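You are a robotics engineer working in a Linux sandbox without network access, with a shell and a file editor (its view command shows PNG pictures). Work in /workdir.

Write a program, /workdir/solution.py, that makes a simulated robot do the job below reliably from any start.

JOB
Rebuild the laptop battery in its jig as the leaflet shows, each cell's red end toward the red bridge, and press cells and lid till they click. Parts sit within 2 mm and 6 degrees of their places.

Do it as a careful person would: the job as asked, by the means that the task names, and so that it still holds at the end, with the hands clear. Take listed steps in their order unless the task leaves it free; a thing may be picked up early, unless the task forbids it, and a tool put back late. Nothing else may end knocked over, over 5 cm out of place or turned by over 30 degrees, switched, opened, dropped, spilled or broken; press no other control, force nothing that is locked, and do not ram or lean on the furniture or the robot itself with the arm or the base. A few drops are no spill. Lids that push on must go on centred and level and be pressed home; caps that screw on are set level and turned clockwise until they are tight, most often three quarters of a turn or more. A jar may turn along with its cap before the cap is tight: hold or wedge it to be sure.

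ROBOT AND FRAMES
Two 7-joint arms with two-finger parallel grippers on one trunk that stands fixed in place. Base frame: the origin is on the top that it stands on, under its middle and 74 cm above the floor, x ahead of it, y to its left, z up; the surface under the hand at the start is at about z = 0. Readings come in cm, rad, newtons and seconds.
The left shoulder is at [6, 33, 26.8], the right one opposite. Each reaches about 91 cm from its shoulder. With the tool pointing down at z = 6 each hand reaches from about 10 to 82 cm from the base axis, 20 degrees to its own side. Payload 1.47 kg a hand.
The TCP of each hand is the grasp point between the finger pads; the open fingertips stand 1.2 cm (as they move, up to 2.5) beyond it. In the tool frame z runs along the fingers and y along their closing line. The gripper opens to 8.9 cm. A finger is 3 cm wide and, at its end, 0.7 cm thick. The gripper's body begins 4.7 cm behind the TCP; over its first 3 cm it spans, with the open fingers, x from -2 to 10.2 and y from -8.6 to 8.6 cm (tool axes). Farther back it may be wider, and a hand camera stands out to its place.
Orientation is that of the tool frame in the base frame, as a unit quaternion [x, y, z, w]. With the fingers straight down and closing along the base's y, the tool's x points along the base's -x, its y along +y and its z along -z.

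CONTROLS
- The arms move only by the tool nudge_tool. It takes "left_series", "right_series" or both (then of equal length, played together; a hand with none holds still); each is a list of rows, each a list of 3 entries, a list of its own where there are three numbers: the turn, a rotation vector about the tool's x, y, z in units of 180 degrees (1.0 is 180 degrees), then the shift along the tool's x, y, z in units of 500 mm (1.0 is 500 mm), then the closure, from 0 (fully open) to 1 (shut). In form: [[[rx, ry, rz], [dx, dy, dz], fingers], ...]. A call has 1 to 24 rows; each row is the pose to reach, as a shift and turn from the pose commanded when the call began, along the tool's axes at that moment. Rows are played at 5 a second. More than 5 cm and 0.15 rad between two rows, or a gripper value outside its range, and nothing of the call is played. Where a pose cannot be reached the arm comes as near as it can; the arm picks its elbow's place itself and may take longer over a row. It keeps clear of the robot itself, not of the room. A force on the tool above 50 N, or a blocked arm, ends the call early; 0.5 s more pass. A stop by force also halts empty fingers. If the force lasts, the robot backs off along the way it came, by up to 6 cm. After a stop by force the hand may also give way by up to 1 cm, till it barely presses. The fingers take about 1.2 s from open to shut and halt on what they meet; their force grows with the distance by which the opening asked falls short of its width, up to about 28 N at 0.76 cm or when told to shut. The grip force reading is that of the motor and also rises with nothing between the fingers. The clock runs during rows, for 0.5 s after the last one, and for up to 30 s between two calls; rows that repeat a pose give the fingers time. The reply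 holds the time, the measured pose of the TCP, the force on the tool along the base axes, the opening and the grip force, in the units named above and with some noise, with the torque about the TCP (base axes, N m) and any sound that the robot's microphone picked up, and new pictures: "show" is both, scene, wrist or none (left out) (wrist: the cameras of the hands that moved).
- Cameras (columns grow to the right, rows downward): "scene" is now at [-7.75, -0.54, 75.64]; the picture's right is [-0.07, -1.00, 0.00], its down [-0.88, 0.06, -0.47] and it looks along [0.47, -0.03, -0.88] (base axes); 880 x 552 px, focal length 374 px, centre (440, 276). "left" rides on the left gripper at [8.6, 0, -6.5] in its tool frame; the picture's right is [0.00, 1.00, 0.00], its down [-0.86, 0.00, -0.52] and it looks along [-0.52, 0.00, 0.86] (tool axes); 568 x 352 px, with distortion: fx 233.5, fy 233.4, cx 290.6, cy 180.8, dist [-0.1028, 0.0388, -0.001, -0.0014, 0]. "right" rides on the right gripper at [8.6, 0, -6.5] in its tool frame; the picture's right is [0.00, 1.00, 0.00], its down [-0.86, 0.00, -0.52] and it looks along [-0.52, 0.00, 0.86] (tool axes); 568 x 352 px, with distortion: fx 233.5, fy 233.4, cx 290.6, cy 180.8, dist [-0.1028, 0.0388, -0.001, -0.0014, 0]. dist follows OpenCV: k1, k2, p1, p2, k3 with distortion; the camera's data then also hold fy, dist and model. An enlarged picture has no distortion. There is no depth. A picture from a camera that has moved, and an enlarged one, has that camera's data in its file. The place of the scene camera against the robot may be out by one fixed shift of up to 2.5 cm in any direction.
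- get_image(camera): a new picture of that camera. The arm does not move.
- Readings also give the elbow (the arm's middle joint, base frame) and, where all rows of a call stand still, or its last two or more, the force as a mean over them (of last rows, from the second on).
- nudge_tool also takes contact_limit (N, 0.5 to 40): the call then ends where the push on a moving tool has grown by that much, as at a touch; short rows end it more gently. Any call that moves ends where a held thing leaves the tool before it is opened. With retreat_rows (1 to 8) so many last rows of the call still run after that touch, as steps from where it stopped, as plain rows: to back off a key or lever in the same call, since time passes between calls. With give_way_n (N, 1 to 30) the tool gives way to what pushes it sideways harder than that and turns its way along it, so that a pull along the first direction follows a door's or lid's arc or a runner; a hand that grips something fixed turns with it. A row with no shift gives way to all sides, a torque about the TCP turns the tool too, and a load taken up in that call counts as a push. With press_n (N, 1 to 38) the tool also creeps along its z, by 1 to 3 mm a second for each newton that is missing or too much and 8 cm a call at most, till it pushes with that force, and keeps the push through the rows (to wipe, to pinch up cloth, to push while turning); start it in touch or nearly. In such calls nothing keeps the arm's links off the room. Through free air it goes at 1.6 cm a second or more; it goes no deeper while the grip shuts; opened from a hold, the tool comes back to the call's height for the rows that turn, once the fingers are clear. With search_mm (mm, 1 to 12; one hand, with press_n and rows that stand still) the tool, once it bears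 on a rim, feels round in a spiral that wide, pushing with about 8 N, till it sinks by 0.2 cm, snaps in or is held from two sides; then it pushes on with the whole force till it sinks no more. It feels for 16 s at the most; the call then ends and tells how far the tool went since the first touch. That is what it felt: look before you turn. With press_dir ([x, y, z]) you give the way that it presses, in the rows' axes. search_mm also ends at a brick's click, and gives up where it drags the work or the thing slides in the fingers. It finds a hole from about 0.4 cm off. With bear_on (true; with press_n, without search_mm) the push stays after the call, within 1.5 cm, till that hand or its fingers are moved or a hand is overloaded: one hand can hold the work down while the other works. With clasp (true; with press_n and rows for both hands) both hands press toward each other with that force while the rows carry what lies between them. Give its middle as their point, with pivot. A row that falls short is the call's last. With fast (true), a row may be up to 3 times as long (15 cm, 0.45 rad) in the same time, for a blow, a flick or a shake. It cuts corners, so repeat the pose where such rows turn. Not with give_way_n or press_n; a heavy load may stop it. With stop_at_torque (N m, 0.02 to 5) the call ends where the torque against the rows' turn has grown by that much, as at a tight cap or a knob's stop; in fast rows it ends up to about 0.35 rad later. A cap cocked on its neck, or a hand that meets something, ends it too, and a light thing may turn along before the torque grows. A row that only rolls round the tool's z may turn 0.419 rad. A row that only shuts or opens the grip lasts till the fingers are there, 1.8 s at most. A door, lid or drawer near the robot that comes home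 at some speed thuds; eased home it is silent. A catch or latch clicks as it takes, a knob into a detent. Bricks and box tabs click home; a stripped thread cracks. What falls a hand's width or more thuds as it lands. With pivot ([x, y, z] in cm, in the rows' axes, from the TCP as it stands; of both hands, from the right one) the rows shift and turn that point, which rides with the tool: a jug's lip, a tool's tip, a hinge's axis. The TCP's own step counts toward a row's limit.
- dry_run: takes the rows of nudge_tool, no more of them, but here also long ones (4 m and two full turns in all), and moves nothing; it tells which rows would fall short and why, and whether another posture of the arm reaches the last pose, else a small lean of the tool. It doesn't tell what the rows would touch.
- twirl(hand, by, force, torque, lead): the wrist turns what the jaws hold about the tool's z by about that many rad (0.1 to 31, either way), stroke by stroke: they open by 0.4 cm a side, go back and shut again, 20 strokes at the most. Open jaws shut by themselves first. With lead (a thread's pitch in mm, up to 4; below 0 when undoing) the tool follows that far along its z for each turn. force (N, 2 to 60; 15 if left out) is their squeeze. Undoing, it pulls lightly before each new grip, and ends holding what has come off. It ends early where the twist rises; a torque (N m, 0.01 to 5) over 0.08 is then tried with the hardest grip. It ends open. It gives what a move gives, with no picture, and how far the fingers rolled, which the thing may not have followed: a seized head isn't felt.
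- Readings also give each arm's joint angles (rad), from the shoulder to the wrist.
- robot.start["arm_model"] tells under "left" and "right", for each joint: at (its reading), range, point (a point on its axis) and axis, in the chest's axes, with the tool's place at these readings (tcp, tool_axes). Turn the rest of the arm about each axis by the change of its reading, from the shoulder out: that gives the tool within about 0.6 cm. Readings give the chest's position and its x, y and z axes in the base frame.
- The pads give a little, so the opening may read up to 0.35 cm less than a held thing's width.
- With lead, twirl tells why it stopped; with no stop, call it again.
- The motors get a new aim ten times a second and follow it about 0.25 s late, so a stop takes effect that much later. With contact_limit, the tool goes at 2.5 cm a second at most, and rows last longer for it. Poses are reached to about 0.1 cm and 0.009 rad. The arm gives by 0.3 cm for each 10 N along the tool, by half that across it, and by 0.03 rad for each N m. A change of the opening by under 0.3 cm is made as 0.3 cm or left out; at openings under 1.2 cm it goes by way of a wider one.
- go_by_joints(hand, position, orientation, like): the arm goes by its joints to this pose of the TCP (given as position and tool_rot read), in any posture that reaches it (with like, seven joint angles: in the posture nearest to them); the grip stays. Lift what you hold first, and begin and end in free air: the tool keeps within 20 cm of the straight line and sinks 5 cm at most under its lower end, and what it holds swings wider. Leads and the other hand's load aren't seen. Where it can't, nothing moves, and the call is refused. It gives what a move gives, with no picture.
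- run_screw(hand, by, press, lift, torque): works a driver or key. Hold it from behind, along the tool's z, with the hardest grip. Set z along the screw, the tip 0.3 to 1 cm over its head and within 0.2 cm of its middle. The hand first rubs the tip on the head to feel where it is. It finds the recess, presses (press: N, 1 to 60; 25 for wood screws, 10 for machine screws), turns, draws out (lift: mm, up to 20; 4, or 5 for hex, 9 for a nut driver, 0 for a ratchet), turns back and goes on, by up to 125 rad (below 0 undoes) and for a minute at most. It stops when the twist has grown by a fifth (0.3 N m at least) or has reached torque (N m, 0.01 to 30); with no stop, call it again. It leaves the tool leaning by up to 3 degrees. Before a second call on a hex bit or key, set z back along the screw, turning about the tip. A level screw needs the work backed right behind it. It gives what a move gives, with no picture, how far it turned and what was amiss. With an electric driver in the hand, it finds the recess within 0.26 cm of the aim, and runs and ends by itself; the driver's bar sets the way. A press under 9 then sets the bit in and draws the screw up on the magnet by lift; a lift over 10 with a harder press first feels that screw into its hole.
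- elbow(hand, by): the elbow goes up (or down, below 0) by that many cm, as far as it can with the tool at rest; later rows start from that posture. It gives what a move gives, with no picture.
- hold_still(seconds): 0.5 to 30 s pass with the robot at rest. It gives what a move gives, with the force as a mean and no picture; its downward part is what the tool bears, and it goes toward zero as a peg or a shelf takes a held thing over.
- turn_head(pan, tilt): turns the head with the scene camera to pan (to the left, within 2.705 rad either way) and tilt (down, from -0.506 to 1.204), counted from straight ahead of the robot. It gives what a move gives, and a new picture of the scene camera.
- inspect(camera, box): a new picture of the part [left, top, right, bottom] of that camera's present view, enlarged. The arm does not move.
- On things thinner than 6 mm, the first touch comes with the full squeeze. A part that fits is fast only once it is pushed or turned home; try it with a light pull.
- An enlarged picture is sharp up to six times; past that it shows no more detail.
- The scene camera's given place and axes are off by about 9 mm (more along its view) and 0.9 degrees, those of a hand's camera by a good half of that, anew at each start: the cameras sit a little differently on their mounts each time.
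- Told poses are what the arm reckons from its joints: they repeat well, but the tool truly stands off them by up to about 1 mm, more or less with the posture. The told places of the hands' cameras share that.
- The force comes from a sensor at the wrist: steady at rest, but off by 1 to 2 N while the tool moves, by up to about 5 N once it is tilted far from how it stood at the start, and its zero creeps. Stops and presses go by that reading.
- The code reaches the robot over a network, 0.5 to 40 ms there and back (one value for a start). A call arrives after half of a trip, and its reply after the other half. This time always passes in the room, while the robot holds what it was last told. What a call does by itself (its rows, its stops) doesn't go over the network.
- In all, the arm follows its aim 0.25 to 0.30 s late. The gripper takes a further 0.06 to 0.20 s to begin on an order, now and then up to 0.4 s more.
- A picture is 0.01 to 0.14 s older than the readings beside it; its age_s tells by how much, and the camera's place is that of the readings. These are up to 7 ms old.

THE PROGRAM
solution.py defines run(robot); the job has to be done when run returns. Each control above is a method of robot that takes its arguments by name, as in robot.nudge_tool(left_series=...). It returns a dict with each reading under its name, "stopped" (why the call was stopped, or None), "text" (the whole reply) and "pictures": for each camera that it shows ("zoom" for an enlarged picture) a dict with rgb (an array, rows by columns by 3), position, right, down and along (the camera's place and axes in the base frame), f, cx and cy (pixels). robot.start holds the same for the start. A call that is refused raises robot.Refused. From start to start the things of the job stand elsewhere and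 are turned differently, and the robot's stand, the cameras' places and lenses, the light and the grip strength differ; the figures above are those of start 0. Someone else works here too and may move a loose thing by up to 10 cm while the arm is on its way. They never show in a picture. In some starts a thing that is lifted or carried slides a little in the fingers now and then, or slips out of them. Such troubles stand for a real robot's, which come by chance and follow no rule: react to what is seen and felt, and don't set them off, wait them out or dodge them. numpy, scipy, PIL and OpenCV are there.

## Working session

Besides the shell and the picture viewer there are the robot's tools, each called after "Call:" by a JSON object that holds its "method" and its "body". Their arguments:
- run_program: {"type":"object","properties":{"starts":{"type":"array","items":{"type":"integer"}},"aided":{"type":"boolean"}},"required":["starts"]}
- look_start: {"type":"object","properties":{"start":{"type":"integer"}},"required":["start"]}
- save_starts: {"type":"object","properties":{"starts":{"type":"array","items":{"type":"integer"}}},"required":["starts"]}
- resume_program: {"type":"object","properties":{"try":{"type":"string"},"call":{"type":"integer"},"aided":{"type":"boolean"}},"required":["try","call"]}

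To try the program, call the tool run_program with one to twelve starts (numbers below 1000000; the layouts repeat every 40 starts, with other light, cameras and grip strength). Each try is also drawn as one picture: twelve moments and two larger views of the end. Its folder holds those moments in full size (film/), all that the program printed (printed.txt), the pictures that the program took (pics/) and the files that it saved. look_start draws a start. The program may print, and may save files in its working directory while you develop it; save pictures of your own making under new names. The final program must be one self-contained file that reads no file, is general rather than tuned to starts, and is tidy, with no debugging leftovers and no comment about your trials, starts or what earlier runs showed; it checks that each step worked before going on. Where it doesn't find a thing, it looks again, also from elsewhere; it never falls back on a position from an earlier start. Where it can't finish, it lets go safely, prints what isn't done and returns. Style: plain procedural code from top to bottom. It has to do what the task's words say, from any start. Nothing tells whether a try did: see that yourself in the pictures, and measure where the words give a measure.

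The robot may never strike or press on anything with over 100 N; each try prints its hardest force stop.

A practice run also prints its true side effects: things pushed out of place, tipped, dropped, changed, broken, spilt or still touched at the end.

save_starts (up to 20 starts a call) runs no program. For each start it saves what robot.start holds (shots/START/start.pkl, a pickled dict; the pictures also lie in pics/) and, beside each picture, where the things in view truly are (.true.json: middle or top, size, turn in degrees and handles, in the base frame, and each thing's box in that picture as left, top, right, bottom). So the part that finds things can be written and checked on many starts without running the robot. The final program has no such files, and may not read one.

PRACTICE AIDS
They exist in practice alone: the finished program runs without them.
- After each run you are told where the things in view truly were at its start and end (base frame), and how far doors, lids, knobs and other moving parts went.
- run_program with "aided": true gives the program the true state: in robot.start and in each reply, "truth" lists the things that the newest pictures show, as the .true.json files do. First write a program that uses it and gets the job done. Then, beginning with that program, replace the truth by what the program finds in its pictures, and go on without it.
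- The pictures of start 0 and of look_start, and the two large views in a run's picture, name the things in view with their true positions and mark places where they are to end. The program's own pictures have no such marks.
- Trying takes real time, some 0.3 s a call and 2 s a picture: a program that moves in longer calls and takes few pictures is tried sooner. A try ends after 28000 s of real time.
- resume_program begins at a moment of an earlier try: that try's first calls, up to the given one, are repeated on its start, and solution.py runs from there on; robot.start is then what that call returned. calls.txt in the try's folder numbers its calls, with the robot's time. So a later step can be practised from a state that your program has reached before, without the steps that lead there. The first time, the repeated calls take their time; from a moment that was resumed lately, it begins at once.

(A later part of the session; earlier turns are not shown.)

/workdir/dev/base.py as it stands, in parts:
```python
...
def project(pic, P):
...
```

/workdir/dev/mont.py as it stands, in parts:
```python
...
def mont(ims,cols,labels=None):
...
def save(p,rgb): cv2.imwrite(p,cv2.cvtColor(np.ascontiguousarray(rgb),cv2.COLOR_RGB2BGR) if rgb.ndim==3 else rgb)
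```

View /workdir/view/b.png

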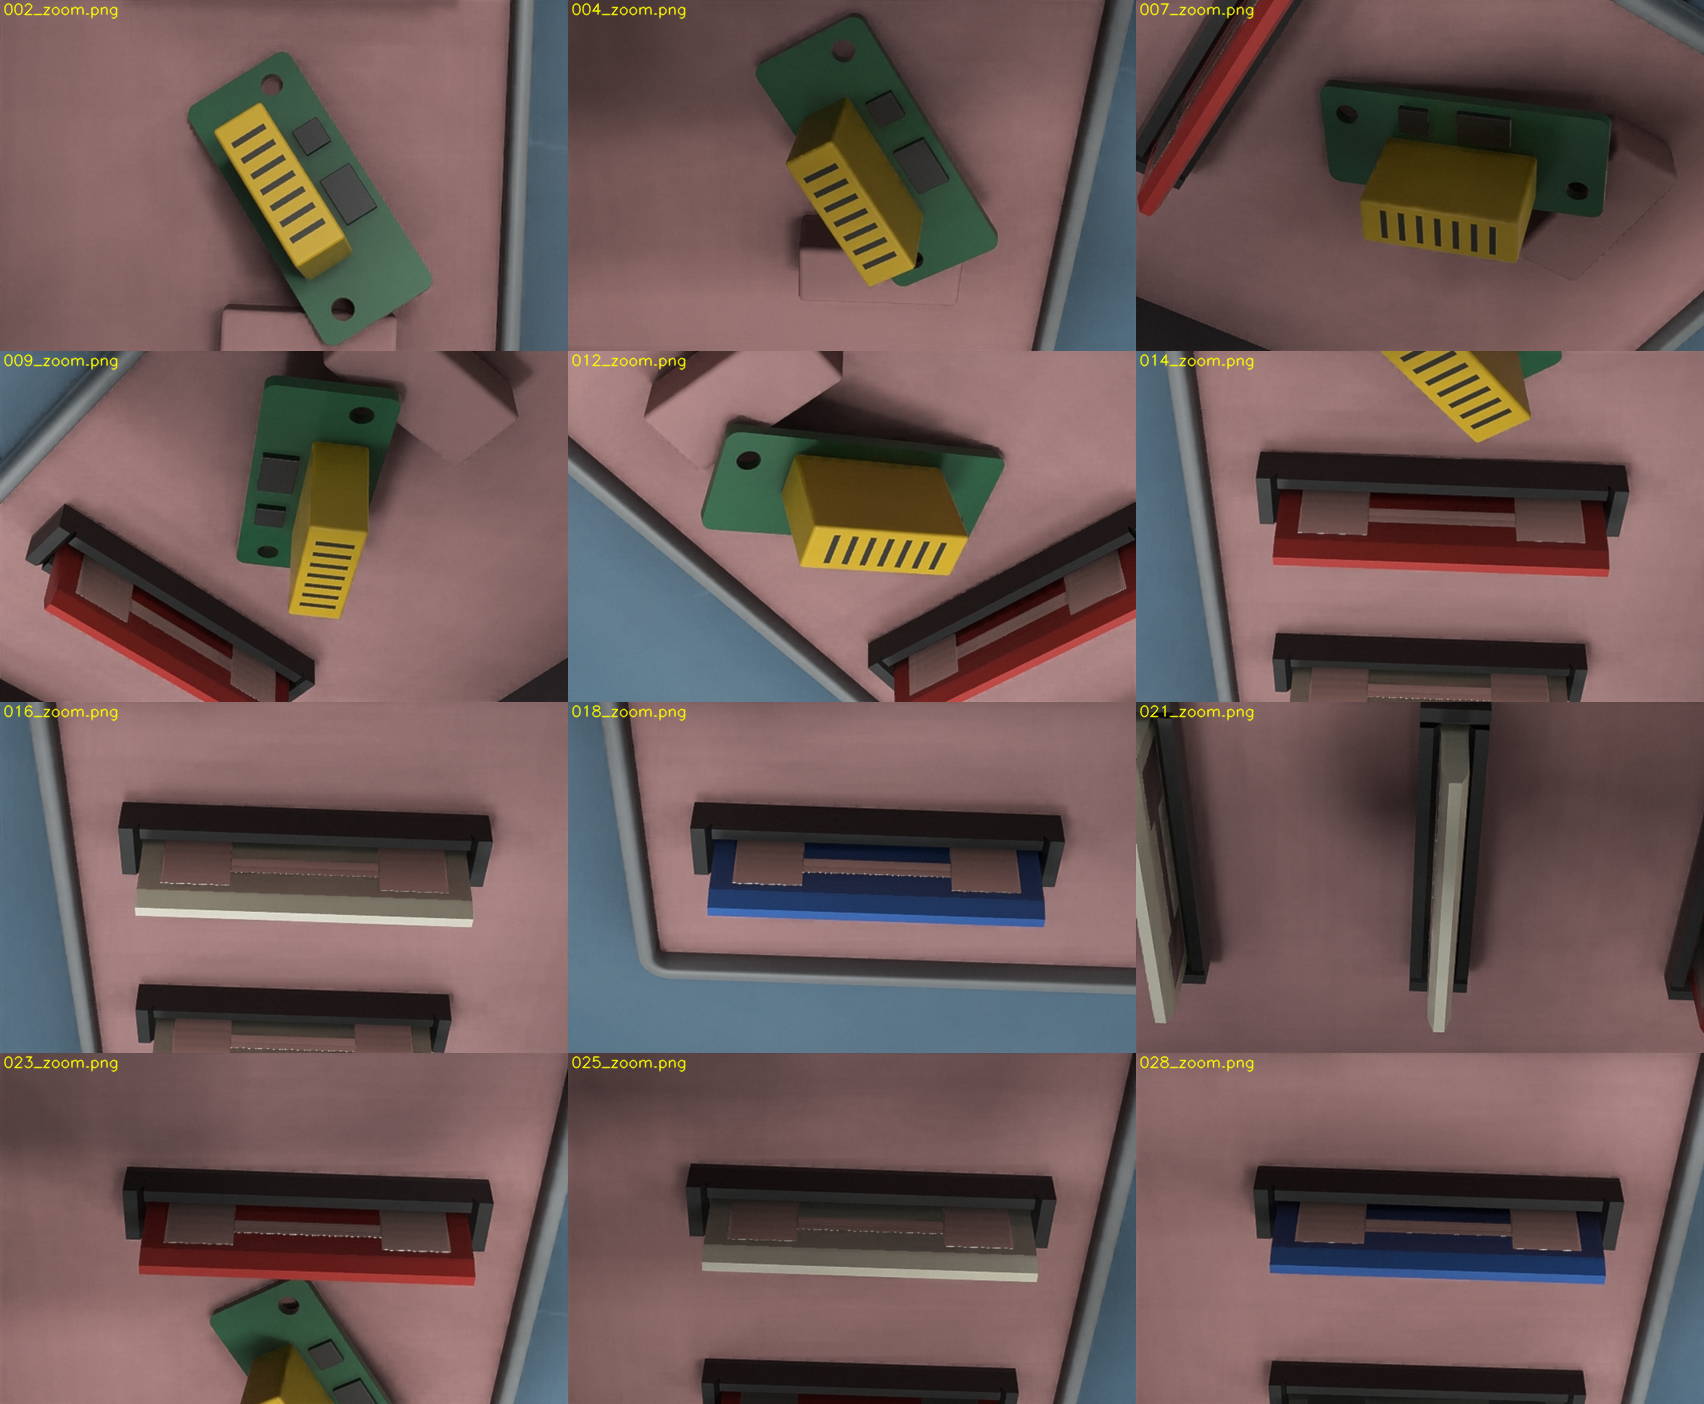

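View /workdir/view/a.png

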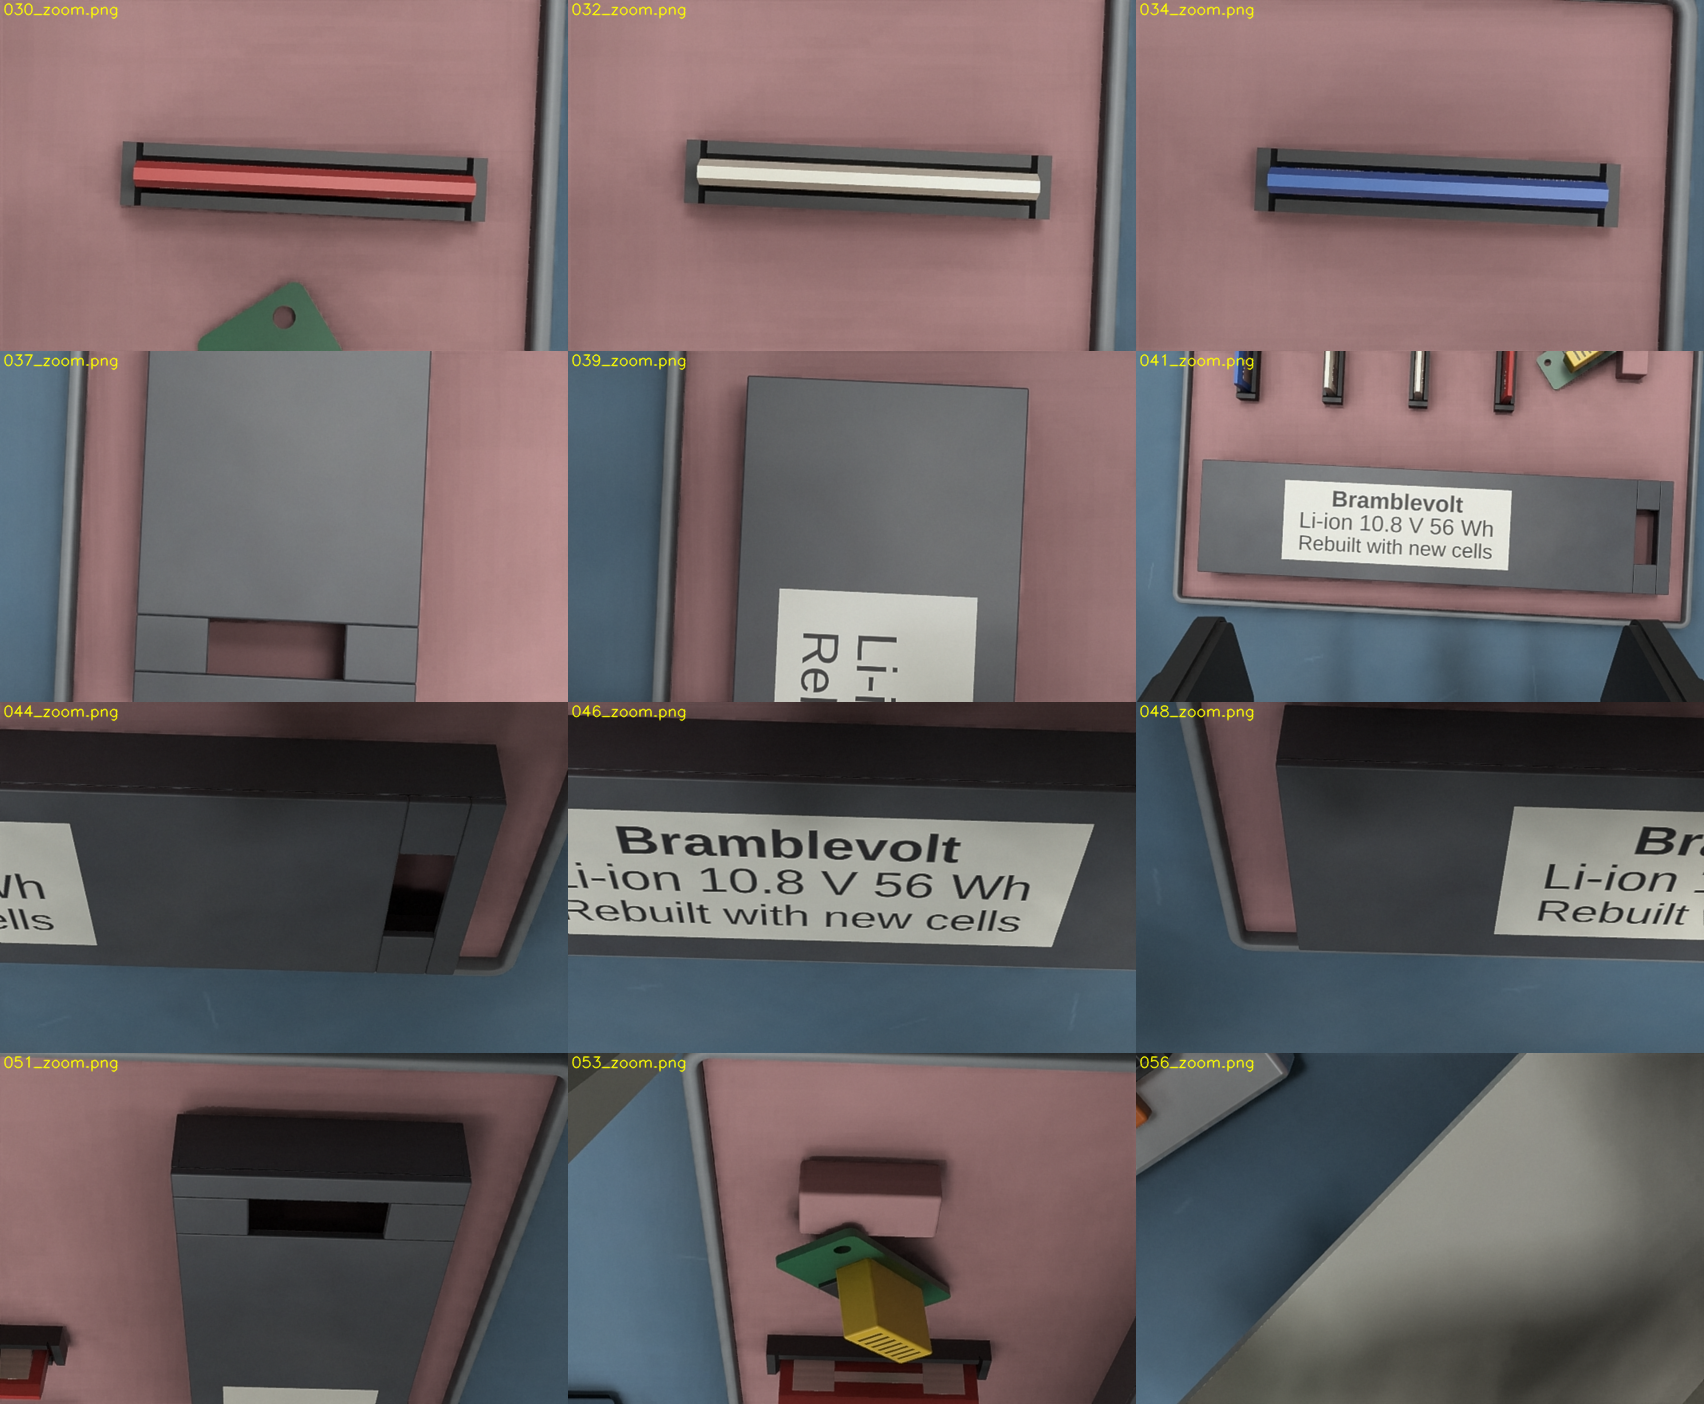

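```bash
cd /workdir; python3 - <<'E'
import json,numpy as np,pickle
names=set()
for s in range(40):
    T={}
    cells=[]
    for c in ('scene','left','right'):
        for t in json.load(open(f'shots/{s}/pics/000_{c}.true.json'))['things']:
            names.add(t['name'])
            if t['name']=='round cell':
                if t['centre'] not in [u['centre'] for u in cells]: cells.append(t)
            else: T[t['name']]=t
    sh=np.array(T['battery shell']['centre'])
    b=T['protection board']
    st=pickle.load(open(f'shots/{s}/start.pkl','rb'))
    print(s,sh[:2],'board tilt',b['tilt'],b['foot_top_z'],'lid',T['battery lid']['tilt'],'|',' '.join(f"({t['centre'][0]:.0f},{t['centre'][1]:.0f},{t['centre'][2]:.1f};{t['yaw']:.0f})" for t in cells), 'Lelb',st['left_elbow'],'L',st['left_position'],'R',st['right_position'])
print(names)
E
```

```text
0 [ 30.8 -10.2] board tilt 0 [1.6, 3.5] lid 0 | (40,31,0.9;-139) (20,21,1.6;-173) (34,21,2.5;90) (34,12,2.5;-90) (49,9,0.9;-66) (44,18,1.5;103) Lelb [5.79, 34.1, 56.5] L [38.59, 6.83, 33.55] R [38.92, -24.95, 30.48]
1 [25.8 -0.2] board tilt 0 [1.6, 3.5] lid 0 | (40,38,1.6;-105) (17,20,1.9;38) (29,31,2.5;90) (33,36,1.9;87) (45,27,0.9;133) (36,22,2.5;90) Lelb [3.5, 42.1, 55.0] L [36.29, 14.81, 33.19] R [41.39, -20.75, 32.06]
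2 [30.8 -5.2] board tilt 90 [0.6, 3.2] lid 0 | (20,24,0.9;95) (18,19,0.9;-153) (30,14,1.8;-81) (29,28,1.7;97) (49,28,0.9;-139) (46,21,1.9;44) Lelb [4.41, 34.09, 56.5] L [38.31, 8.15, 30.07] R [41.88, -19.65, 30.12]
3 [30.8 -0.2] board tilt 14 [0.6, 3.6] lid 0 | (23,33,1.7;95) (25,21,1.7;44) (34,35,1.5;179) (33,17,1.8;-53) (54,31,0.9;-91) (39,21,1.6;108) Lelb [0.0, 39.2, 55.32] L [39.84, 23.63, 31.0] R [35.6, -16.38, 34.18]
4 [30.8 -5.2] board tilt 0 [1.6, 3.5] lid 0 | (30,22,1.5;87) (22,15,1.9;-80) (14,24,0.9;-57) (48,40,0.9;-21) (48,19,0.9;95) (39,15,1.7;-107) Lelb [4.69, 34.7, 56.49] L [38.28, 8.22, 30.56] R [39.58, -24.09, 28.94]
5 [30.8 -0.2] board tilt 0 [0.6, 2.5] lid 0 | (34,31,1.5;7) (39,16,0.9;2) (30,25,1.5;-87) (14,24,0.9;-60) (49,20,0.9;-129) (44,32,1.5;98) Lelb [4.51, 39.8, 55.69] L [37.1, 12.54, 34.27] R [37.07, -12.51, 31.35]
6 [30.8 -5.2] board tilt 15 [0.6, 3.7] lid 0 | (26,26,2.5;-90) (26,17,2.5;90) (34,26,2.5;90) (32,14,1.8;126) (38,27,1.5;-90) (49,16,1.4;157) Lelb [6.18, 34.41, 56.51] L [43.62, 15.41, 24.81] R [39.13, -24.6, 27.75]
7 [30.8 -5.2] board tilt 10 [0.9, 3.6] lid 0 | (17,23,0.9;-62) (31,24,1.5;154) (19,13,0.9;-88) (34,14,1.5;-178) (54,26,0.9;-109) (48,12,0.9;41) Lelb [3.09, 39.71, 55.7] L [36.75, 13.56, 33.22] R [40.21, -22.89, 29.09]
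8 [30.8 -5.2] board tilt 28 [0.6, 3.9] lid 0 | (32,16,1.5;-133) (26,17,2.5;90) (32,26,1.5;4) (14,20,0.9;90) (49,28,0.9;-113) (53,24,0.9;139) Lelb [4.9, 35.6, 56.41] L [42.83, 17.39, 25.16] R [42.6, -26.05, 33.05]
9 [25.8 -0.2] board tilt 0 [0.6, 2.5] lid 0 | (37,42,0.9;134) (24,35,1.8;-87) (19,25,1.5;77) (29,21,2.5;-90) (48,35,0.9;125) (46,12,0.9;-152) Lelb [1.42, 46.11, 53.1] L [34.01, 19.6, 35.26] R [37.11, -12.52, 31.76]
10 [ 30.8 -10.2] board tilt 14 [0.6, 3.7] lid 0 | (31,6,0.9;166) (23,13,1.8;59) (39,31,0.9;-1) (30,19,1.5;83) (48,22,0.9;117) (44,12,1.8;5) Lelb [10.51, 30.1, 56.12] L [45.73, 7.09, 24.87] R [36.66, -28.26, 35.73]
11 [30.8  4.8] board tilt 5 [0.6, 2.9] lid 0 | (29,39,1.8;87) (24,29,1.5;-102) (31,30,1.5;88) (40,17,0.9;11) (37,32,1.5;-76) (49,35,0.9;85) Lelb [4.0, 51.01, 50.4] L [42.39, 32.49, 25.31] R [44.58, -12.19, 25.29]
12 [30.8 -5.2] board tilt 6 [0.6, 3.0] lid 0 | (17,24,0.9;-26) (27,18,2.5;91) (42,31,1.5;-179) (30,27,1.5;-82) (35,19,1.5;-5) (38,26,1.5;-136) Lelb [4.89, 35.5, 56.38] L [42.99, 17.13, 26.22] R [38.35, -25.9, 31.0]
13 [ 25.8 -10.2] board tilt 15 [0.6, 3.7] lid 0 | (32,25,1.8;-106) (19,18,1.5;-105) (15,8,0.9;-68) (20,28,1.5;-107) (40,13,1.5;90) (35,13,1.5;-29) Lelb [5.09, 33.89, 56.5] L [38.47, 7.24, 31.41] R [38.34, -25.91, 29.37]
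14 [30.8 -5.2] board tilt 0 [1.6, 3.5] lid 0 | (26,25,2.5;-89) (24,12,1.8;69) (30,16,1.5;97) (18,34,0.9;53) (42,19,2.7;-112) (47,13,1.6;176) Lelb [5.79, 34.1, 56.59] L [38.59, 6.68, 30.87] R [37.97, -26.36, 33.28]
15 [30.8 -5.2] board tilt 8 [0.6, 3.0] lid 0 | (26,25,2.5;-90) (24,25,1.5;82) (36,31,0.9;0) (24,16,1.5;-97) (44,26,1.8;25) (48,20,1.4;-164) Lelb [3.81, 41.5, 55.3] L [36.52, 14.03, 31.09] R [57.56, -31.62, 25.19]
16 [ 30.8 -10.2] board tilt 5 [0.6, 2.9] lid 0 | (31,22,1.5;-123) (28,8,1.8;-143) (44,30,0.9;-4) (34,12,2.5;-90) (53,13,0.9;74) (41,12,2.5;90) Lelb [10.49, 29.99, 56.1] L [45.83, 6.41, 27.21] R [36.33, -28.68, 32.85]
17 [ 25.8 -10.2] board tilt 10 [0.8, 3.6] lid 0 | (21,7,1.8;75) (15,16,0.9;83) (20,25,1.8;59) (25,18,1.5;-88) (32,18,1.5;-120) (43,24,0.9;-65) Lelb [12.61, 28.7, 55.5] L [46.21, 2.68, 27.35] R [36.0, -29.12, 31.31]
18 [30.8 -5.2] board tilt 0 [0.6, 2.5] lid 0 | (39,30,1.5;-1) (25,12,1.9;-7) (13,13,0.9;130) (30,29,1.7;95) (51,22,0.9;-132) (51,16,0.9;115) Lelb [7.2, 33.4, 56.5] L [44.2, 13.48, 24.91] R [39.98, -23.36, 29.21]
19 [25.8 -5.2] board tilt 0 [1.6, 3.5] lid 0 | (30,39,0.9;-44) (41,30,1.9;11) (32,30,1.8;-96) (8,21,0.9;-68) (44,20,1.4;179) (48,15,0.9;-80) Lelb [4.22, 36.2, 56.29] L [42.7, 17.83, 28.96] R [39.82, -23.59, 29.1]
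20 [30.8 -0.2] board tilt 30 [0.6, 3.9] lid 0 | (22,44,0.9;33) (37,41,0.9;-33) (24,19,1.8;91) (31,26,1.5;35) (52,21,0.9;34) (41,24,2.5;92) Lelb [5.59, 44.42, 54.31] L [43.93, 25.91, 31.59] R [43.53, -15.56, 26.35]
21 [25.8 -5.2] board tilt 0 [1.6, 3.5] lid 0 | (44,32,0.9;114) (9,13,0.9;-57) (18,27,1.7;63) (26,18,1.5;-86) (36,27,2.5;-92) (38,16,1.7;-35) Lelb [4.68, 39.19, 55.9] L [37.4, 11.6, 30.59] R [40.63, -22.15, 30.09]
22 [ 25.8 -10.2] board tilt 0 [1.6, 3.5] lid 0 | (16,27,0.9;40) (22,27,1.7;71) (34,24,1.7;-146) (26,8,1.9;-72) (32,11,1.5;-118) (44,23,0.9;-90) Lelb [11.11, 29.7, 56.0] L [45.95, 5.8, 25.7] R [43.21, -36.52, 27.16]
23 [30.8 -5.2] board tilt 8 [0.6, 3.0] lid 0 | (22,30,1.9;-102) (14,10,0.9;112) (32,30,1.8;34) (34,16,2.5;80) (43,21,1.7;-172) (49,27,0.9;-153) Lelb [3.58, 36.41, 56.3] L [37.7, 10.7, 31.92] R [41.99, -26.58, 30.68]
24 [ 25.8 -10.2] board tilt 5 [0.6, 3.0] lid 0 | (31,25,1.5;-7) (16,24,0.9;84) (18,10,1.8;-84) (26,10,1.8;77) (40,19,1.8;-7) (38,8,1.8;-97) Lelb [6.59, 31.71, 56.51] L [38.99, 3.83, 29.36] R [50.11, -30.14, 25.36]
25 [30.8 -5.2] board tilt 13 [0.6, 3.6] lid 0 | (25,23,1.7;-35) (12,15,0.9;81) (41,36,0.9;119) (30,17,1.5;83) (48,22,0.9;100) (41,17,2.5;90) Lelb [4.09, 40.72, 55.5] L [36.84, 13.33, 30.27] R [38.69, -25.41, 29.21]
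26 [ 30.8 -10.2] board tilt 0 [0.6, 2.5] lid 0 | (38,28,0.9;-7) (30,22,1.5;-93) (15,18,0.9;-58) (17,9,0.9;-47) (38,19,1.5;56) (48,21,0.9;97) Lelb [14.2, 29.39, 55.18] L [50.03, 6.66, 35.03] R [39.83, -23.55, 32.04]
27 [ 30.8 -10.2] board tilt 0 [0.6, 2.5] lid 0 | (12,26,0.9;88) (28,10,1.7;-146) (32,22,1.5;16) (34,14,2.5;-84) (41,24,2.5;-84) (49,20,0.9;12) Lelb [5.21, 33.82, 56.52] L [38.52, 7.08, 29.8] R [35.78, -29.25, 33.5]
28 [25.8 -0.2] board tilt 7 [0.6, 3.0] lid 0 | (23,18,1.5;179) (14,27,0.9;-94) (26,25,1.5;106) (13,18,0.9;53) (45,17,0.9;51) (38,32,2.1;61) Lelb [4.1, 40.6, 55.51] L [36.79, 13.44, 34.98] R [42.53, -18.28, 26.47]
29 [30.8 -5.2] board tilt 20 [0.6, 4.0] lid 0 | (32,14,1.8;110) (29,25,1.5;66) (32,30,1.5;-1) (36,9,0.9;133) (40,22,1.5;-3) (48,27,1.5;178) Lelb [4.6, 35.91, 56.39] L [42.9, 17.33, 28.87] R [42.19, -18.86, 28.56]
30 [30.8  4.8] board tilt 14 [0.6, 3.6] lid 0 | (23,39,1.8;-41) (37,20,0.9;-10) (31,38,1.5;122) (42,43,1.6;75) (51,30,0.9;-99) (47,23,0.9;-102) Lelb [0.29, 45.58, 53.2] L [33.62, 20.09, 35.8] R [44.11, -13.9, 27.92]
31 [30.8 -5.2] board tilt 0 [1.6, 3.5] lid 0 | (21,27,1.9;32) (29,29,1.8;-90) (19,13,0.9;119) (54,29,0.9;-103) (35,16,1.5;-23) (37,26,1.5;80) Lelb [4.41, 40.0, 55.71] L [37.0, 12.83, 34.99] R [41.9, -19.7, 26.99]
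32 [30.8  4.8] board tilt 0 [0.6, 2.5] lid 0 | (35,47,0.9;125) (20,43,0.9;15) (32,24,1.8;109) (20,29,1.5;17) (49,34,0.9;66) (39,28,1.5;91) Lelb [6.0, 43.28, 54.69] L [45.54, 27.88, 26.74] R [38.36, -7.79, 29.48]
33 [30.8 -5.2] board tilt 14 [0.6, 3.6] lid 0 | (23,30,1.8;13) (24,15,1.7;106) (35,30,1.7;-28) (37,9,0.9;-43) (38,20,1.5;71) (49,22,0.9;56) Lelb [3.89, 36.03, 56.3] L [37.85, 10.0, 31.06] R [40.19, -22.85, 32.08]
34 [30.8 -5.2] board tilt 0 [1.6, 3.5] lid 0 | (20,21,1.5;6) (20,26,1.5;-161) (38,36,0.9;120) (25,13,1.9;-19) (36,19,1.5;-93) (46,13,1.7;6) Lelb [3.8, 36.11, 56.3] L [37.75, 10.27, 31.89] R [43.08, -24.67, 29.97]
35 [30.8 -0.2] board tilt 18 [1.0, 3.5] lid 0 | (29,30,1.5;58) (17,14,0.9;150) (20,31,1.5;-14) (37,36,1.8;-97) (45,32,1.7;-64) (39,24,1.5;-84) Lelb [-1.0, 44.61, 53.32] L [33.58, 20.23, 34.49] R [44.35, -13.19, 24.94]
36 [30.8 -5.2] board tilt 0 [1.6, 3.5] lid 0 | (29,14,1.8;-95) (22,23,1.9;134) (34,26,2.5;87) (31,36,0.9;147) (48,17,0.9;-60) (51,30,0.9;-20) Lelb [8.0, 32.11, 56.5] L [44.92, 11.08, 28.0] R [35.04, -17.54, 35.46]
37 [ 30.8 -10.2] board tilt 20 [0.6, 3.9] lid 0 | (26,31,0.9;157) (22,11,1.9;13) (33,28,1.6;70) (33,8,1.5;0) (44,20,1.7;170) (44,10,1.7;-71) Lelb [4.41, 36.4, 56.3] L [37.89, 9.94, 33.17] R [38.91, -24.95, 30.18]
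38 [30.8 -5.2] board tilt 0 [1.0, 2.9] lid 0 | (29,40,0.9;159) (18,21,0.9;28) (46,11,0.9;-104) (33,10,0.9;-11) (41,26,2.5;-90) (49,25,0.9;91) Lelb [3.11, 43.01, 54.7] L [35.86, 15.74, 31.68] R [39.85, -23.55, 27.98]
39 [30.8 -5.2] board tilt 0 [1.6, 3.5] lid 0 | (31,15,1.7;-65) (13,24,0.9;-75) (21,12,0.9;102) (46,40,0.9;-1) (51,20,0.9;-129) (47,18,1.6;-35) Lelb [7.99, 33.61, 56.5] L [44.66, 12.09, 28.15] R [40.82, -21.69, 28.92]
{'red contact bridge', 'battery leaflet', 'blue contact bridge', 'pack jig', 'battery shell', 'protection board', 'battery lid', 'cell tray', 'white contact bridge', 'pack parts tray', 'round cell'}
```

View /workdir/runs/006_start3/film.png

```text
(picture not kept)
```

```bash
cd /workdir; python3 - <<'E'
import json,numpy as np,pickle,cv2
for s in range(40):
    T={}
    for c in ('scene','left','right'):
        for t in json.load(open(f'shots/{s}/pics/000_{c}.true.json'))['things']: T[t['name']]=t
    sh=np.array(T['battery shell']['centre'])
    if 'battery leaflet' in T:
        t=T['battery leaflet']; print(s,np.round(np.array(t['centre'])-sh*[1,1,0],1),t['size'],t['yaw'],t['foot_top_z'])
def ray(p,u,v): return p['along']+p['right']*(u-p['cx'])/p['f']+p['down']*(v-p['cy'])/p['f']
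def hit(p,u,v,z=0):
    d=ray(p,u,v); return p['position']+d*(z-p['position'][2])/d[2]
p=pickle.load(open('shots/3/start.pkl','rb'))['pictures']['scene']
for uv in [(280,176),(180,385),(668,196),(387,238),(541,247),(461,312),(453,452)]: print(uv,hit(p,*uv).round(1))
print(hit(p,461,312,2))
p=pickle.load(open('shots/0/start.pkl','rb'))['pictures']['scene']
for uv in [(243,155),(160,480),(666,135),(367,209),(535,198),(475,281)]: print(uv,hit(p,*uv).round(1))
print(hit(p,475,281,2))
for s in range(0,40,4):
    st=pickle.load(open(f'shots/{s}/start.pkl','rb'))
    print(s,{k:(v['position'].round(1),v['f'],v['cx'],v['cy'],v.get('fy'),v.get('dist')) for k,v in st['pictures'].items()}, st['pictures']['scene']['rgb'].shape,st['pictures']['left']['rgb'].shape)
    for h in ('left','right'):
        p=st['pictures'][h]
        from scipy.spatial.transform import Rotation as Rot
        R=Rot.from_quat(st[h+'_tool_rot']).as_matrix()
        print('   ',h,(R.T@(p['position']-st[h+'_position'])).round(2),(R.T@p['along']).round(4),(R.T@p['right']).round(4), st['arm_model'][h]['point'][0], st['chest position'])
E
```

```text
1 [32.4 -0.4 13.3] [42.0, 19.3, 26.5] -90.0 [0.0, 26.5]
2 [31.9 -4.4 13.3] [42.0, 19.3, 26.5] -91.0 [0.0, 26.5]
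5 [32.4 -3.7 13.3] [42.0, 19.3, 26.5] -90.0 [0.0, 26.5]
6 [32.   0.  13.3] [42.0, 19.3, 26.5] -90.0 [0.0, 26.5]
8 [32.   1.6 13.3] [42.0, 19.3, 26.5] -91.0 [0.0, 26.5]
9 [32.6  0.  13.3] [42.0, 19.3, 26.5] -90.0 [0.0, 26.5]
10 [31.7  1.  13.3] [42.0, 19.3, 26.5] -90.0 [0.0, 26.5]
11 [32.   0.3 13.3] [42.0, 19.3, 26.5] -91.0 [0.0, 26.5]
12 [31.7  2.9 13.3] [42.0, 19.3, 26.5] -91.0 [0.0, 26.5]
13 [32.7 -1.6 13.3] [42.0, 19.3, 26.5] -90.0 [0.0, 26.5]
15 [31.8 -1.3 13.3] [42.0, 19.3, 26.5] -89.0 [0.0, 26.5]
16 [32.   0.  13.3] [42.0, 19.3, 26.5] -90.0 [0.0, 26.5]
17 [31.6  3.6 13.3] [42.0, 19.3, 26.5] -87.0 [0.0, 26.5]
18 [32.1  3.9 13.3] [42.0, 19.3, 26.5] -91.0 [0.0, 26.5]
19 [32.7  0.5 13.3] [42.0, 19.3, 26.5] -90.0 [0.0, 26.5]
20 [32.   0.  13.3] [42.0, 19.3, 26.5] -90.0 [0.0, 26.5]
21 [31.8 -6.  13.3] [42.0, 19.3, 26.5] -91.0 [0.0, 26.5]
22 [32.   0.  13.3] [42.0, 19.3, 26.5] -90.0 [0.0, 26.5]
24 [32.6  0.3 13.3] [42.0, 19.3, 26.5] -90.0 [0.0, 26.5]
26 [31.  -0.2 13.3] [42.0, 19.3, 26.5] -90.0 [0.0, 26.5]
28 [31.5  1.3 13.3] [42.0, 19.3, 26.5] -89.0 [0.0, 26.5]
29 [31.5 -8.6 13.3] [42.0, 19.3, 26.5] -90.0 [0.0, 26.5]
34 [32.   0.  13.3] [42.0, 19.3, 26.5] -90.0 [0.0, 26.5]
35 [32.5  6.2 13.3] [42.0, 19.3, 26.5] -91.0 [0.0, 26.5]
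36 [32.   0.  13.3] [42.0, 19.3, 26.5] -90.0 [0.0, 26.5]
39 [30.9  1.4 13.3] [42.0, 19.3, 26.5] -91.0 [0.0, 26.5]
(280, 176) [73.6 55.2  0. ]
(180, 385) [ 9.  57.6  0. ]
(668, 196) [ 71.7 -63.6   0. ]
(387, 238) [51.2 18.4  0. ]
(541, 247) [ 50.5 -23.7   0. ]
(461, 312) [29.8 -2.5  0. ]
(453, 452) [-0.6 -1.7  0. ]
[28.81431935 -2.43211765  2.        ]
(243, 155) [74.8 49.   0. ]
(160, 480) [-4.8 49.1  0. ]
(666, 135) [ 74.8 -71.3   0. ]
(367, 209) [53.5 14.   0. ]
(535, 198) [ 54.3 -29.3   0. ]
(475, 281) [ 31.2 -11.1   0. ]
[ 30.14609635 -10.82401567   2.        ]
0 {'scene': (array([-7.8, -0.5, 75.6]), 374.1, 440.0, 276.0, None, None), 'right': (array([ 30.3, -24.9,  37. ]), 233.5, 290.6, 180.8, 233.4, array([-0.1028,  0.0388, -0.001 , -0.0014,  0.    ])), 'left': (array([29.9,  7. , 40. ]), 233.5, 290.6, 180.8, 233.4, array([-0.1028,  0.0388, -0.001 , -0.0014,  0.    ]))} (552, 880, 3) (352, 568, 3)
    left [ 8.67  0.18 -6.41] [-5.166e-01  1.000e-04  8.563e-01] [-1.e-04  1.e+00 -3.e-04] [6.0, 33.0, 0.0] [0.0, -0.01, 26.8]
    right [ 8.62  0.03 -6.47] [-5.174e-01 -6.000e-04  8.557e-01] [-8.e-04  1.e+00  2.e-04] [6.0, -33.0, 0.0] [0.0, -0.01, 26.8]
4 {'scene': (array([-8. ,  0.1, 75.4]), 438.5, 440.0, 276.0, None, None), 'right': (array([ 30.9, -24.1,  35.4]), 233.5, 290.6, 180.8, 233.4, array([-0.1028,  0.0388, -0.001 , -0.0014,  0.    ])), 'left': (array([29.5,  8.4, 37. ]), 233.5, 290.6, 180.8, 233.4, array([-0.1028,  0.0388, -0.001 , -0.0014,  0.    ]))} (552, 880, 3) (352, 568, 3)
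    left [ 8.73  0.11 -6.42] [-0.5164 -0.      0.8563] [8.e-04 1.e+00 5.e-04] [6.0, 33.0, 0.0] [0.01, -0.0, 26.79]
    right [ 8.65 -0.04 -6.46] [-0.5169  0.0011  0.8561] [ 7.e-04  1.e+00 -9.e-04] [6.0, -33.0, 0.0] [0.01, -0.0, 26.79]
8 {'scene': (array([-7.5, -0.1, 75.8]), 336.0, 440.0, 276.0, None, None), 'right': (array([ 34. , -26. ,  39.5]), 233.5, 290.6, 180.8, 233.4, array([-0.1028,  0.0388, -0.001 , -0.0014,  0.    ])), 'left': (array([34.3, 17.4, 31.6]), 233.5, 290.6, 180.8, 233.4, array([-0.1028,  0.0388, -0.001 , -0.0014,  0.    ]))} (552, 880, 3) (352, 568, 3)
    left [ 8.48 -0.06 -6.42] [-5.166e-01  3.000e-04  8.562e-01] [-0.0016  1.     -0.0013] [6.0, 33.0, 0.0] [-0.01, 0.01, 26.79]
    right [ 8.59  0.03 -6.46] [-5.168e-01 -8.000e-04  8.561e-01] [-3.1e-03  1.0e+00 -9.0e-04] [6.0, -33.0, 0.0] [-0.01, 0.01, 26.79]
12 {'scene': (array([-7.9, -0.3, 75.5]), 420.3, 440.0, 276.0, None, None), 'right': (array([ 29.7, -25.9,  37.5]), 233.5, 290.6, 180.8, 233.4, array([-0.1028,  0.0388, -0.001 , -0.0014,  0.    ])), 'left': (array([34.4, 17. , 32.6]), 233.5, 290.6, 180.8, 233.4, array([-0.1028,  0.0388, -0.001 , -0.0014,  0.    ]))} (552, 880, 3) (352, 568, 3)
    left [ 8.58 -0.14 -6.4 ] [-0.5159 -0.001   0.8567] [0.0012 1.     0.002 ] [6.0, 33.0, 0.0] [0.01, 0.01, 26.8]
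    right [ 8.62 -0.02 -6.47] [-5.162e-01 -3.000e-04  8.564e-01] [0.0022 1.     0.0015] [6.0, -33.0, 0.0] [0.01, 0.01, 26.8]
16 {'scene': (array([-7.3, -0.8, 76.1]), 431.2, 440.0, 276.0, None, None), 'right': (array([ 27.7, -28.6,  39.3]), 233.5, 290.6, 180.8, 233.4, array([-0.1028,  0.0388, -0.001 , -0.0014,  0.    ])), 'left': (array([37.3,  6.4, 33.6]), 233.5, 290.6, 180.8, 233.4, array([-0.1028,  0.0388, -0.001 , -0.0014,  0.    ]))} (552, 880, 3) (352, 568, 3)
    left [ 8.51 -0.05 -6.44] [-0.5169  0.0016  0.8561] [ 0.001   1.     -0.0013] [6.0, 33.0, 0.0] [-0.01, 0.01, 26.8]
    right [ 8.62  0.01 -6.48] [-0.5165  0.0012  0.8563] [ 8.e-04  1.e+00 -1.e-03] [6.0, -33.0, 0.0] [-0.01, 0.01, 26.8]
20 {'scene': (array([-7.6,  1.7, 75.9]), 394.1, 440.0, 276.0, None, None), 'right': (array([ 34.9, -15.5,  32.8]), 233.5, 290.6, 180.8, 233.4, array([-0.1028,  0.0388, -0.001 , -0.0014,  0.    ])), 'left': (array([35.3, 26. , 38.1]), 233.5, 290.6, 180.8, 233.4, array([-0.1028,  0.0388, -0.001 , -0.0014,  0.    ]))} (552, 880, 3) (352, 568, 3)
    left [ 8.64  0.14 -6.46] [-0.5158 -0.001   0.8567] [-3.e-04  1.e+00  1.e-03] [6.0, 33.0, 0.0] [-0.0, 0.01, 26.79]
    right [ 8.61 -0.01 -6.43] [-5.157e-01  7.000e-04  8.568e-01] [0.0015 1.     0.    ] [6.0, -33.0, 0.0] [-0.0, 0.01, 26.79]
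24 {'scene': (array([-8.4, -2. , 75.3]), 441.1, 440.0, 276.0, None, None), 'right': (array([ 41.5, -30.1,  31.8]), 233.5, 290.6, 180.8, 233.4, array([-0.1028,  0.0388, -0.001 , -0.0014,  0.    ])), 'left': (array([30.4,  4. , 35.8]), 233.5, 290.6, 180.8, 233.4, array([-0.1028,  0.0388, -0.001 , -0.0014,  0.    ]))} (552, 880, 3) (352, 568, 3)
    left [ 8.56  0.1  -6.41] [-0.5167  0.001   0.8562] [ 6.e-04  1.e+00 -7.e-04] [6.0, 33.0, 0.0] [-0.01, 0.01, 26.79]
    right [ 8.62  0.02 -6.46] [-5.177e-01 -5.000e-04  8.556e-01] [3.e-04 1.e+00 7.e-04] [6.0, -33.0, 0.0] [-0.01, 0.01, 26.79]
28 {'scene': (array([-8.2, -0. , 75.3]), 438.0, 440.0, 276.0, None, None), 'right': (array([ 33.9, -18.3,  32.9]), 233.5, 290.6, 180.8, 233.4, array([-0.1028,  0.0388, -0.001 , -0.0014,  0.    ])), 'left': (array([28.3, 13.5, 41.4]), 233.5, 290.6, 180.8, 233.4, array([-0.1028,  0.0388, -0.001 , -0.0014,  0.    ]))} (552, 880, 3) (352, 568, 3)
    left [ 8.53  0.07 -6.42] [-0.5164 -0.001   0.8563] [-1.e-03  1.e+00  6.e-04] [6.0, 33.0, 0.0] [-0.01, 0.01, 26.8]
    right [ 8.61 -0.02 -6.46] [-5.171e-01  3.000e-04  8.559e-01] [-6.e-04  1.e+00 -8.e-04] [6.0, -33.0, 0.0] [-0.01, 0.01, 26.8]
32 {'scene': (array([-7.5,  1.5, 76. ]), 363.0, 440.0, 276.0, None, None), 'right': (array([29.7, -7.8, 36. ]), 233.5, 290.6, 180.8, 233.4, array([-0.1028,  0.0388, -0.001 , -0.0014,  0.    ])), 'left': (array([36.9, 27.8, 33.2]), 233.5, 290.6, 180.8, 233.4, array([-0.1028,  0.0388, -0.001 , -0.0014,  0.    ]))} (552, 880, 3) (352, 568, 3)
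    left [ 8.6  -0.09 -6.42] [-5.173e-01  6.000e-04  8.558e-01] [-6.0e-04  1.0e+00 -1.1e-03] [6.0, 33.0, 0.0] [-0.0, 0.03, 26.81]
    right [ 8.62 -0.03 -6.48] [-0.5176  0.0013  0.8556] [ 4.0e-04  1.0e+00 -1.2e-03] [6.0, -33.0, 0.0] [-0.0, 0.03, 26.81]
36 {'scene': (array([-7.3,  0.8, 76. ]), 374.1, 440.0, 276.0, None, None), 'right': (array([ 26.4, -17.5,  42. ]), 233.5, 290.6, 180.8, 233.4, array([-0.1028,  0.0388, -0.001 , -0.0014,  0.    ])), 'left': (array([36.4, 11.1, 34.4]), 233.5, 290.6, 180.8, 233.4, array([-0.1028,  0.0388, -0.001 , -0.0014,  0.    ]))} (552, 880, 3) (352, 568, 3)
    left [ 8.5   0.02 -6.39] [-5.177e-01  1.000e-04  8.556e-01] [4.e-04 1.e+00 1.e-04] [6.0, 33.0, 0.0] [0.0, 0.0, 26.8]
    right [ 8.62 -0.02 -6.49] [-5.176e-01  5.000e-04  8.556e-01] [1.4e-03 1.0e+00 2.0e-04] [6.0, -33.0, 0.0] [0.0, 0.0, 26.8]
```

```bash
cd /workdir; cat > dev/kin.py <<'E'
import numpy as np
from scipy.spatial.transform import Rotation as Rot
def skew(a): return np.array([[0,-a[2],a[1]],[a[2],0,-a[0]],[-a[1],a[0],0]])
def turn(a,t):
    K=skew(a); return np.eye(3)+np.sin(t)*K+(1-np.cos(t))*K@K
def make_arm(start,hand):
    m=start['arm_model'][hand]
    C=np.array(start['chest axes']).T; o=np.array(start['chest position'])
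    ax=np.array(m['axis'])@C.T; ax/=np.linalg.norm(ax,axis=1)[:,None]
    return dict(at=np.array(m['at']),range=np.array(m['range']),pt=np.array(m['point'])@C.T+o,ax=ax,tcp=C@m['tcp']+o,R=Rot.from_matrix(C@np.array(m['tool_axes']).T).as_matrix())
def fk(A,q):
    R=np.eye(3); t=np.zeros(3); P=[];X=[];F=[]
    for i in range(7):
        P.append(R@A['pt'][i]+t); X.append(R@A['ax'][i])
        Ri=turn(A['ax'][i],q[i]-A['at'][i])
        t=t+R@(A['pt'][i]-Ri@A['pt'][i]); R=R@Ri; F.append((R,t))
    return R@A['tcp']+t,R@A['R'],np.array(P),np.array(X),F
E
python3 - <<'E'
import sys,pickle; sys.path.insert(0,'/workdir/dev')
from kin import *
np.set_printoptions(precision=3,suppress=True)
for s in (0,3,11):
  st=pickle.load(open(f'/workdir/shots/{s}/start.pkl','rb'))
  for h in ('left','right'):
    A=make_arm(st,h)
    p,R,P,X,F=fk(A,np.zeros(7)); print(s,h,p,'\n',R,'\n',np.c_[P,X]) if s==0 else print(s,h,p)
st=pickle.load(open(f'/workdir/shots/3/start.pkl','rb'))
A=make_arm(st,'left')
p,R,P,X,F=fk(A,[0.555, -0.965, -0.497, 2.475, -0.408, 1.574, -2.889]);print(p,np.c_[P,X])
A=make_arm(st,'right')
for q in ([0.428, 0.44, -0.265, 1.812, 0.199, 1.45, -3.065],[0.237, 0.037, -0.075, 2.335, 0.173, 0.892, 0.747],[2.218, -0.969, -1.749, 1.955, -0.634, 1.578, -2.337]): print(fk(A,q)[0])
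E
```

```text
0 left [ -4.09   32.993 115.034] 
 [[-1. -0.  0.]
 [ 0. -1.  0.]
 [ 0.  0.  1.]] 
 [[  6.007  32.989  26.8     0.      0.     -1.   ]
 [  6.007  32.989  26.8     0.      1.      0.   ]
 [  6.009  32.984  56.107  -0.     -0.     -1.   ]
 [ 11.258  32.991  56.106   0.      1.     -0.   ]
 [  3.508  32.99   90.354  -0.     -0.     -1.   ]
 [  3.508  32.99   90.354   0.      1.     -0.   ]
 [ -4.093  32.992 100.054  -0.     -0.     -1.   ]]
0 right [ -4.108 -33.022 115.029] 
 [[-1. -0. -0.]
 [ 0. -1. -0.]
 [-0. -0.  1.]] 
 [[  5.993 -33.011  26.8     0.      0.      1.   ]
 [  5.993 -33.011  26.8     0.      1.      0.   ]
 [  6.    -33.01   56.101   0.      0.      1.   ]
 [ 11.244 -33.015  56.104   0.      1.      0.   ]
 [  3.497 -33.01   90.357  -0.     -0.      1.   ]
 [  3.497 -33.01   90.357   0.      1.      0.   ]
 [ -4.102 -33.015 100.049  -0.     -0.      1.   ]]
3 left [ -4.119  32.994 115.024]
3 right [ -4.118 -33.015 115.039]
11 left [ -4.117  32.991 115.074]
11 right [ -4.107 -33.011 115.068]
[30.264 38.933 29.675] [[  5.98   32.99   26.8     0.      0.     -1.   ]
 [  5.98   32.99   26.8     0.527   0.85    0.   ]
 [-14.495  45.681  43.484   0.699  -0.433  -0.569]
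 [-10.938  46.421  47.279   0.232   0.89   -0.392]
 [ 22.969  40.703  54.384  -0.968   0.253   0.001]
 [ 22.969  40.703  54.384   0.253   0.967   0.005]
 [ 30.297  38.843  44.655   0.002  -0.006   1.   ]]
[ 47.235 -22.22   11.093]
[ 45.469 -24.081  11.406]
[ 43.275 -22.484  10.519]
```

```bash
cd /workdir; cat > dev/kin.py <<'E'
import numpy as np
from scipy.spatial.transform import Rotation as Rot
def skew(a): return np.array([[0,-a[2],a[1]],[a[2],0,-a[0]],[-a[1],a[0],0]])
def turn(a,t):
    K=skew(a); return np.eye(3)+np.sin(t)*K+(1-np.cos(t))*K@K
def make_arm(start,hand):
    m=start['arm_model'][hand]
    C=np.array(start['chest axes']).T; o=np.array(start['chest position'])
    ax=np.array(m['axis'])@C.T; ax/=np.linalg.norm(ax,axis=1)[:,None]
    A=dict(at=np.array(m['at']),range=np.array(m['range']),pt=np.array(m['point'])@C.T+o,ax=ax,tcp=C@m['tcp']+o,R=Rot.from_matrix(C@np.array(m['tool_axes']).T).as_matrix())
    p,R,P,X,F=fk(A,np.zeros(7))
    A.update(at=np.zeros(7),pt=P,ax=X,tcp=p,R=R)
    return A
def fk(A,q):
    R=np.eye(3); t=np.zeros(3); P=[];X=[];F=[]
    for i in range(7):
        P.append(R@A['pt'][i]+t); X.append(R@A['ax'][i])
        Ri=turn(A['ax'][i],q[i]-A['at'][i])
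        t=t+R@(A['pt'][i]-Ri@A['pt'][i]); R=R@Ri; F.append((R,t))
    return R@A['tcp']+t,R@A['R'],np.array(P),np.array(X),F
E
cat > dev/carve.py <<'E'
# silhouette overlay of trial spheres
import sys,pickle; sys.path.insert(0,'/workdir/dev')
from kin import *; from mont import *; from base import project
SP=[(0,0,0,-10,5),(0,0,0,0,5),(1,0,8,0,5),(1,0,-8,0,5),(1,0,0,16,5),(2,0,0,22,5),(2,5.25,0,29.3,5),(3,5.25,8,29.3,5),(3,5.25,-8,29.3,5),(3,-2.5,0,44,4.5),(4,-2.5,0,52,4.5),(4,-2.5,6,63.5,4),(4,-2.5,-6,63.5,4),(5,-2.5,0,63.5,4),(5,-10.1,0,63.5,4.2),(6,-10.1,0,72,4.2)]
ims=[]
for s in (0,3,8,11,20,32):
    st=pickle.load(open(f'/workdir/shots/{s}/start.pkl','rb')); pic=st['pictures']['scene']; im=pic['rgb'].copy()
    for h in ('left','right'):
        A=make_arm(st,h); F=fk(A,st[h+'_joint angles'])[4]
        for l,x,y,z,r in SP:
            R,t=F[l]; c=R@(A['pt'][0]+[x,y,z])+t
            d=(c-pic['position'])@pic['along']
            if d<8: continue
            a=np.linspace(0,6.283,40); v=c-pic['position']; v/=np.linalg.norm(v); e1=np.cross(v,[0,0,1]); e1/=np.linalg.norm(e1); e2=np.cross(v,e1)
            uv=project(pic,c+r*(np.outer(np.cos(a),e1)+np.outer(np.sin(a),e2)))
            cv2.polylines(im,[uv.astype(np.int32)],True,(255,0,0) if y>0 else (0,0,255) if y<0 else (0,200,0),1)
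    ims.append(im)
save('/workdir/view/a.png',mont(ims,2))
E
python3 dev/carve.py
```

```text
(no output)
```

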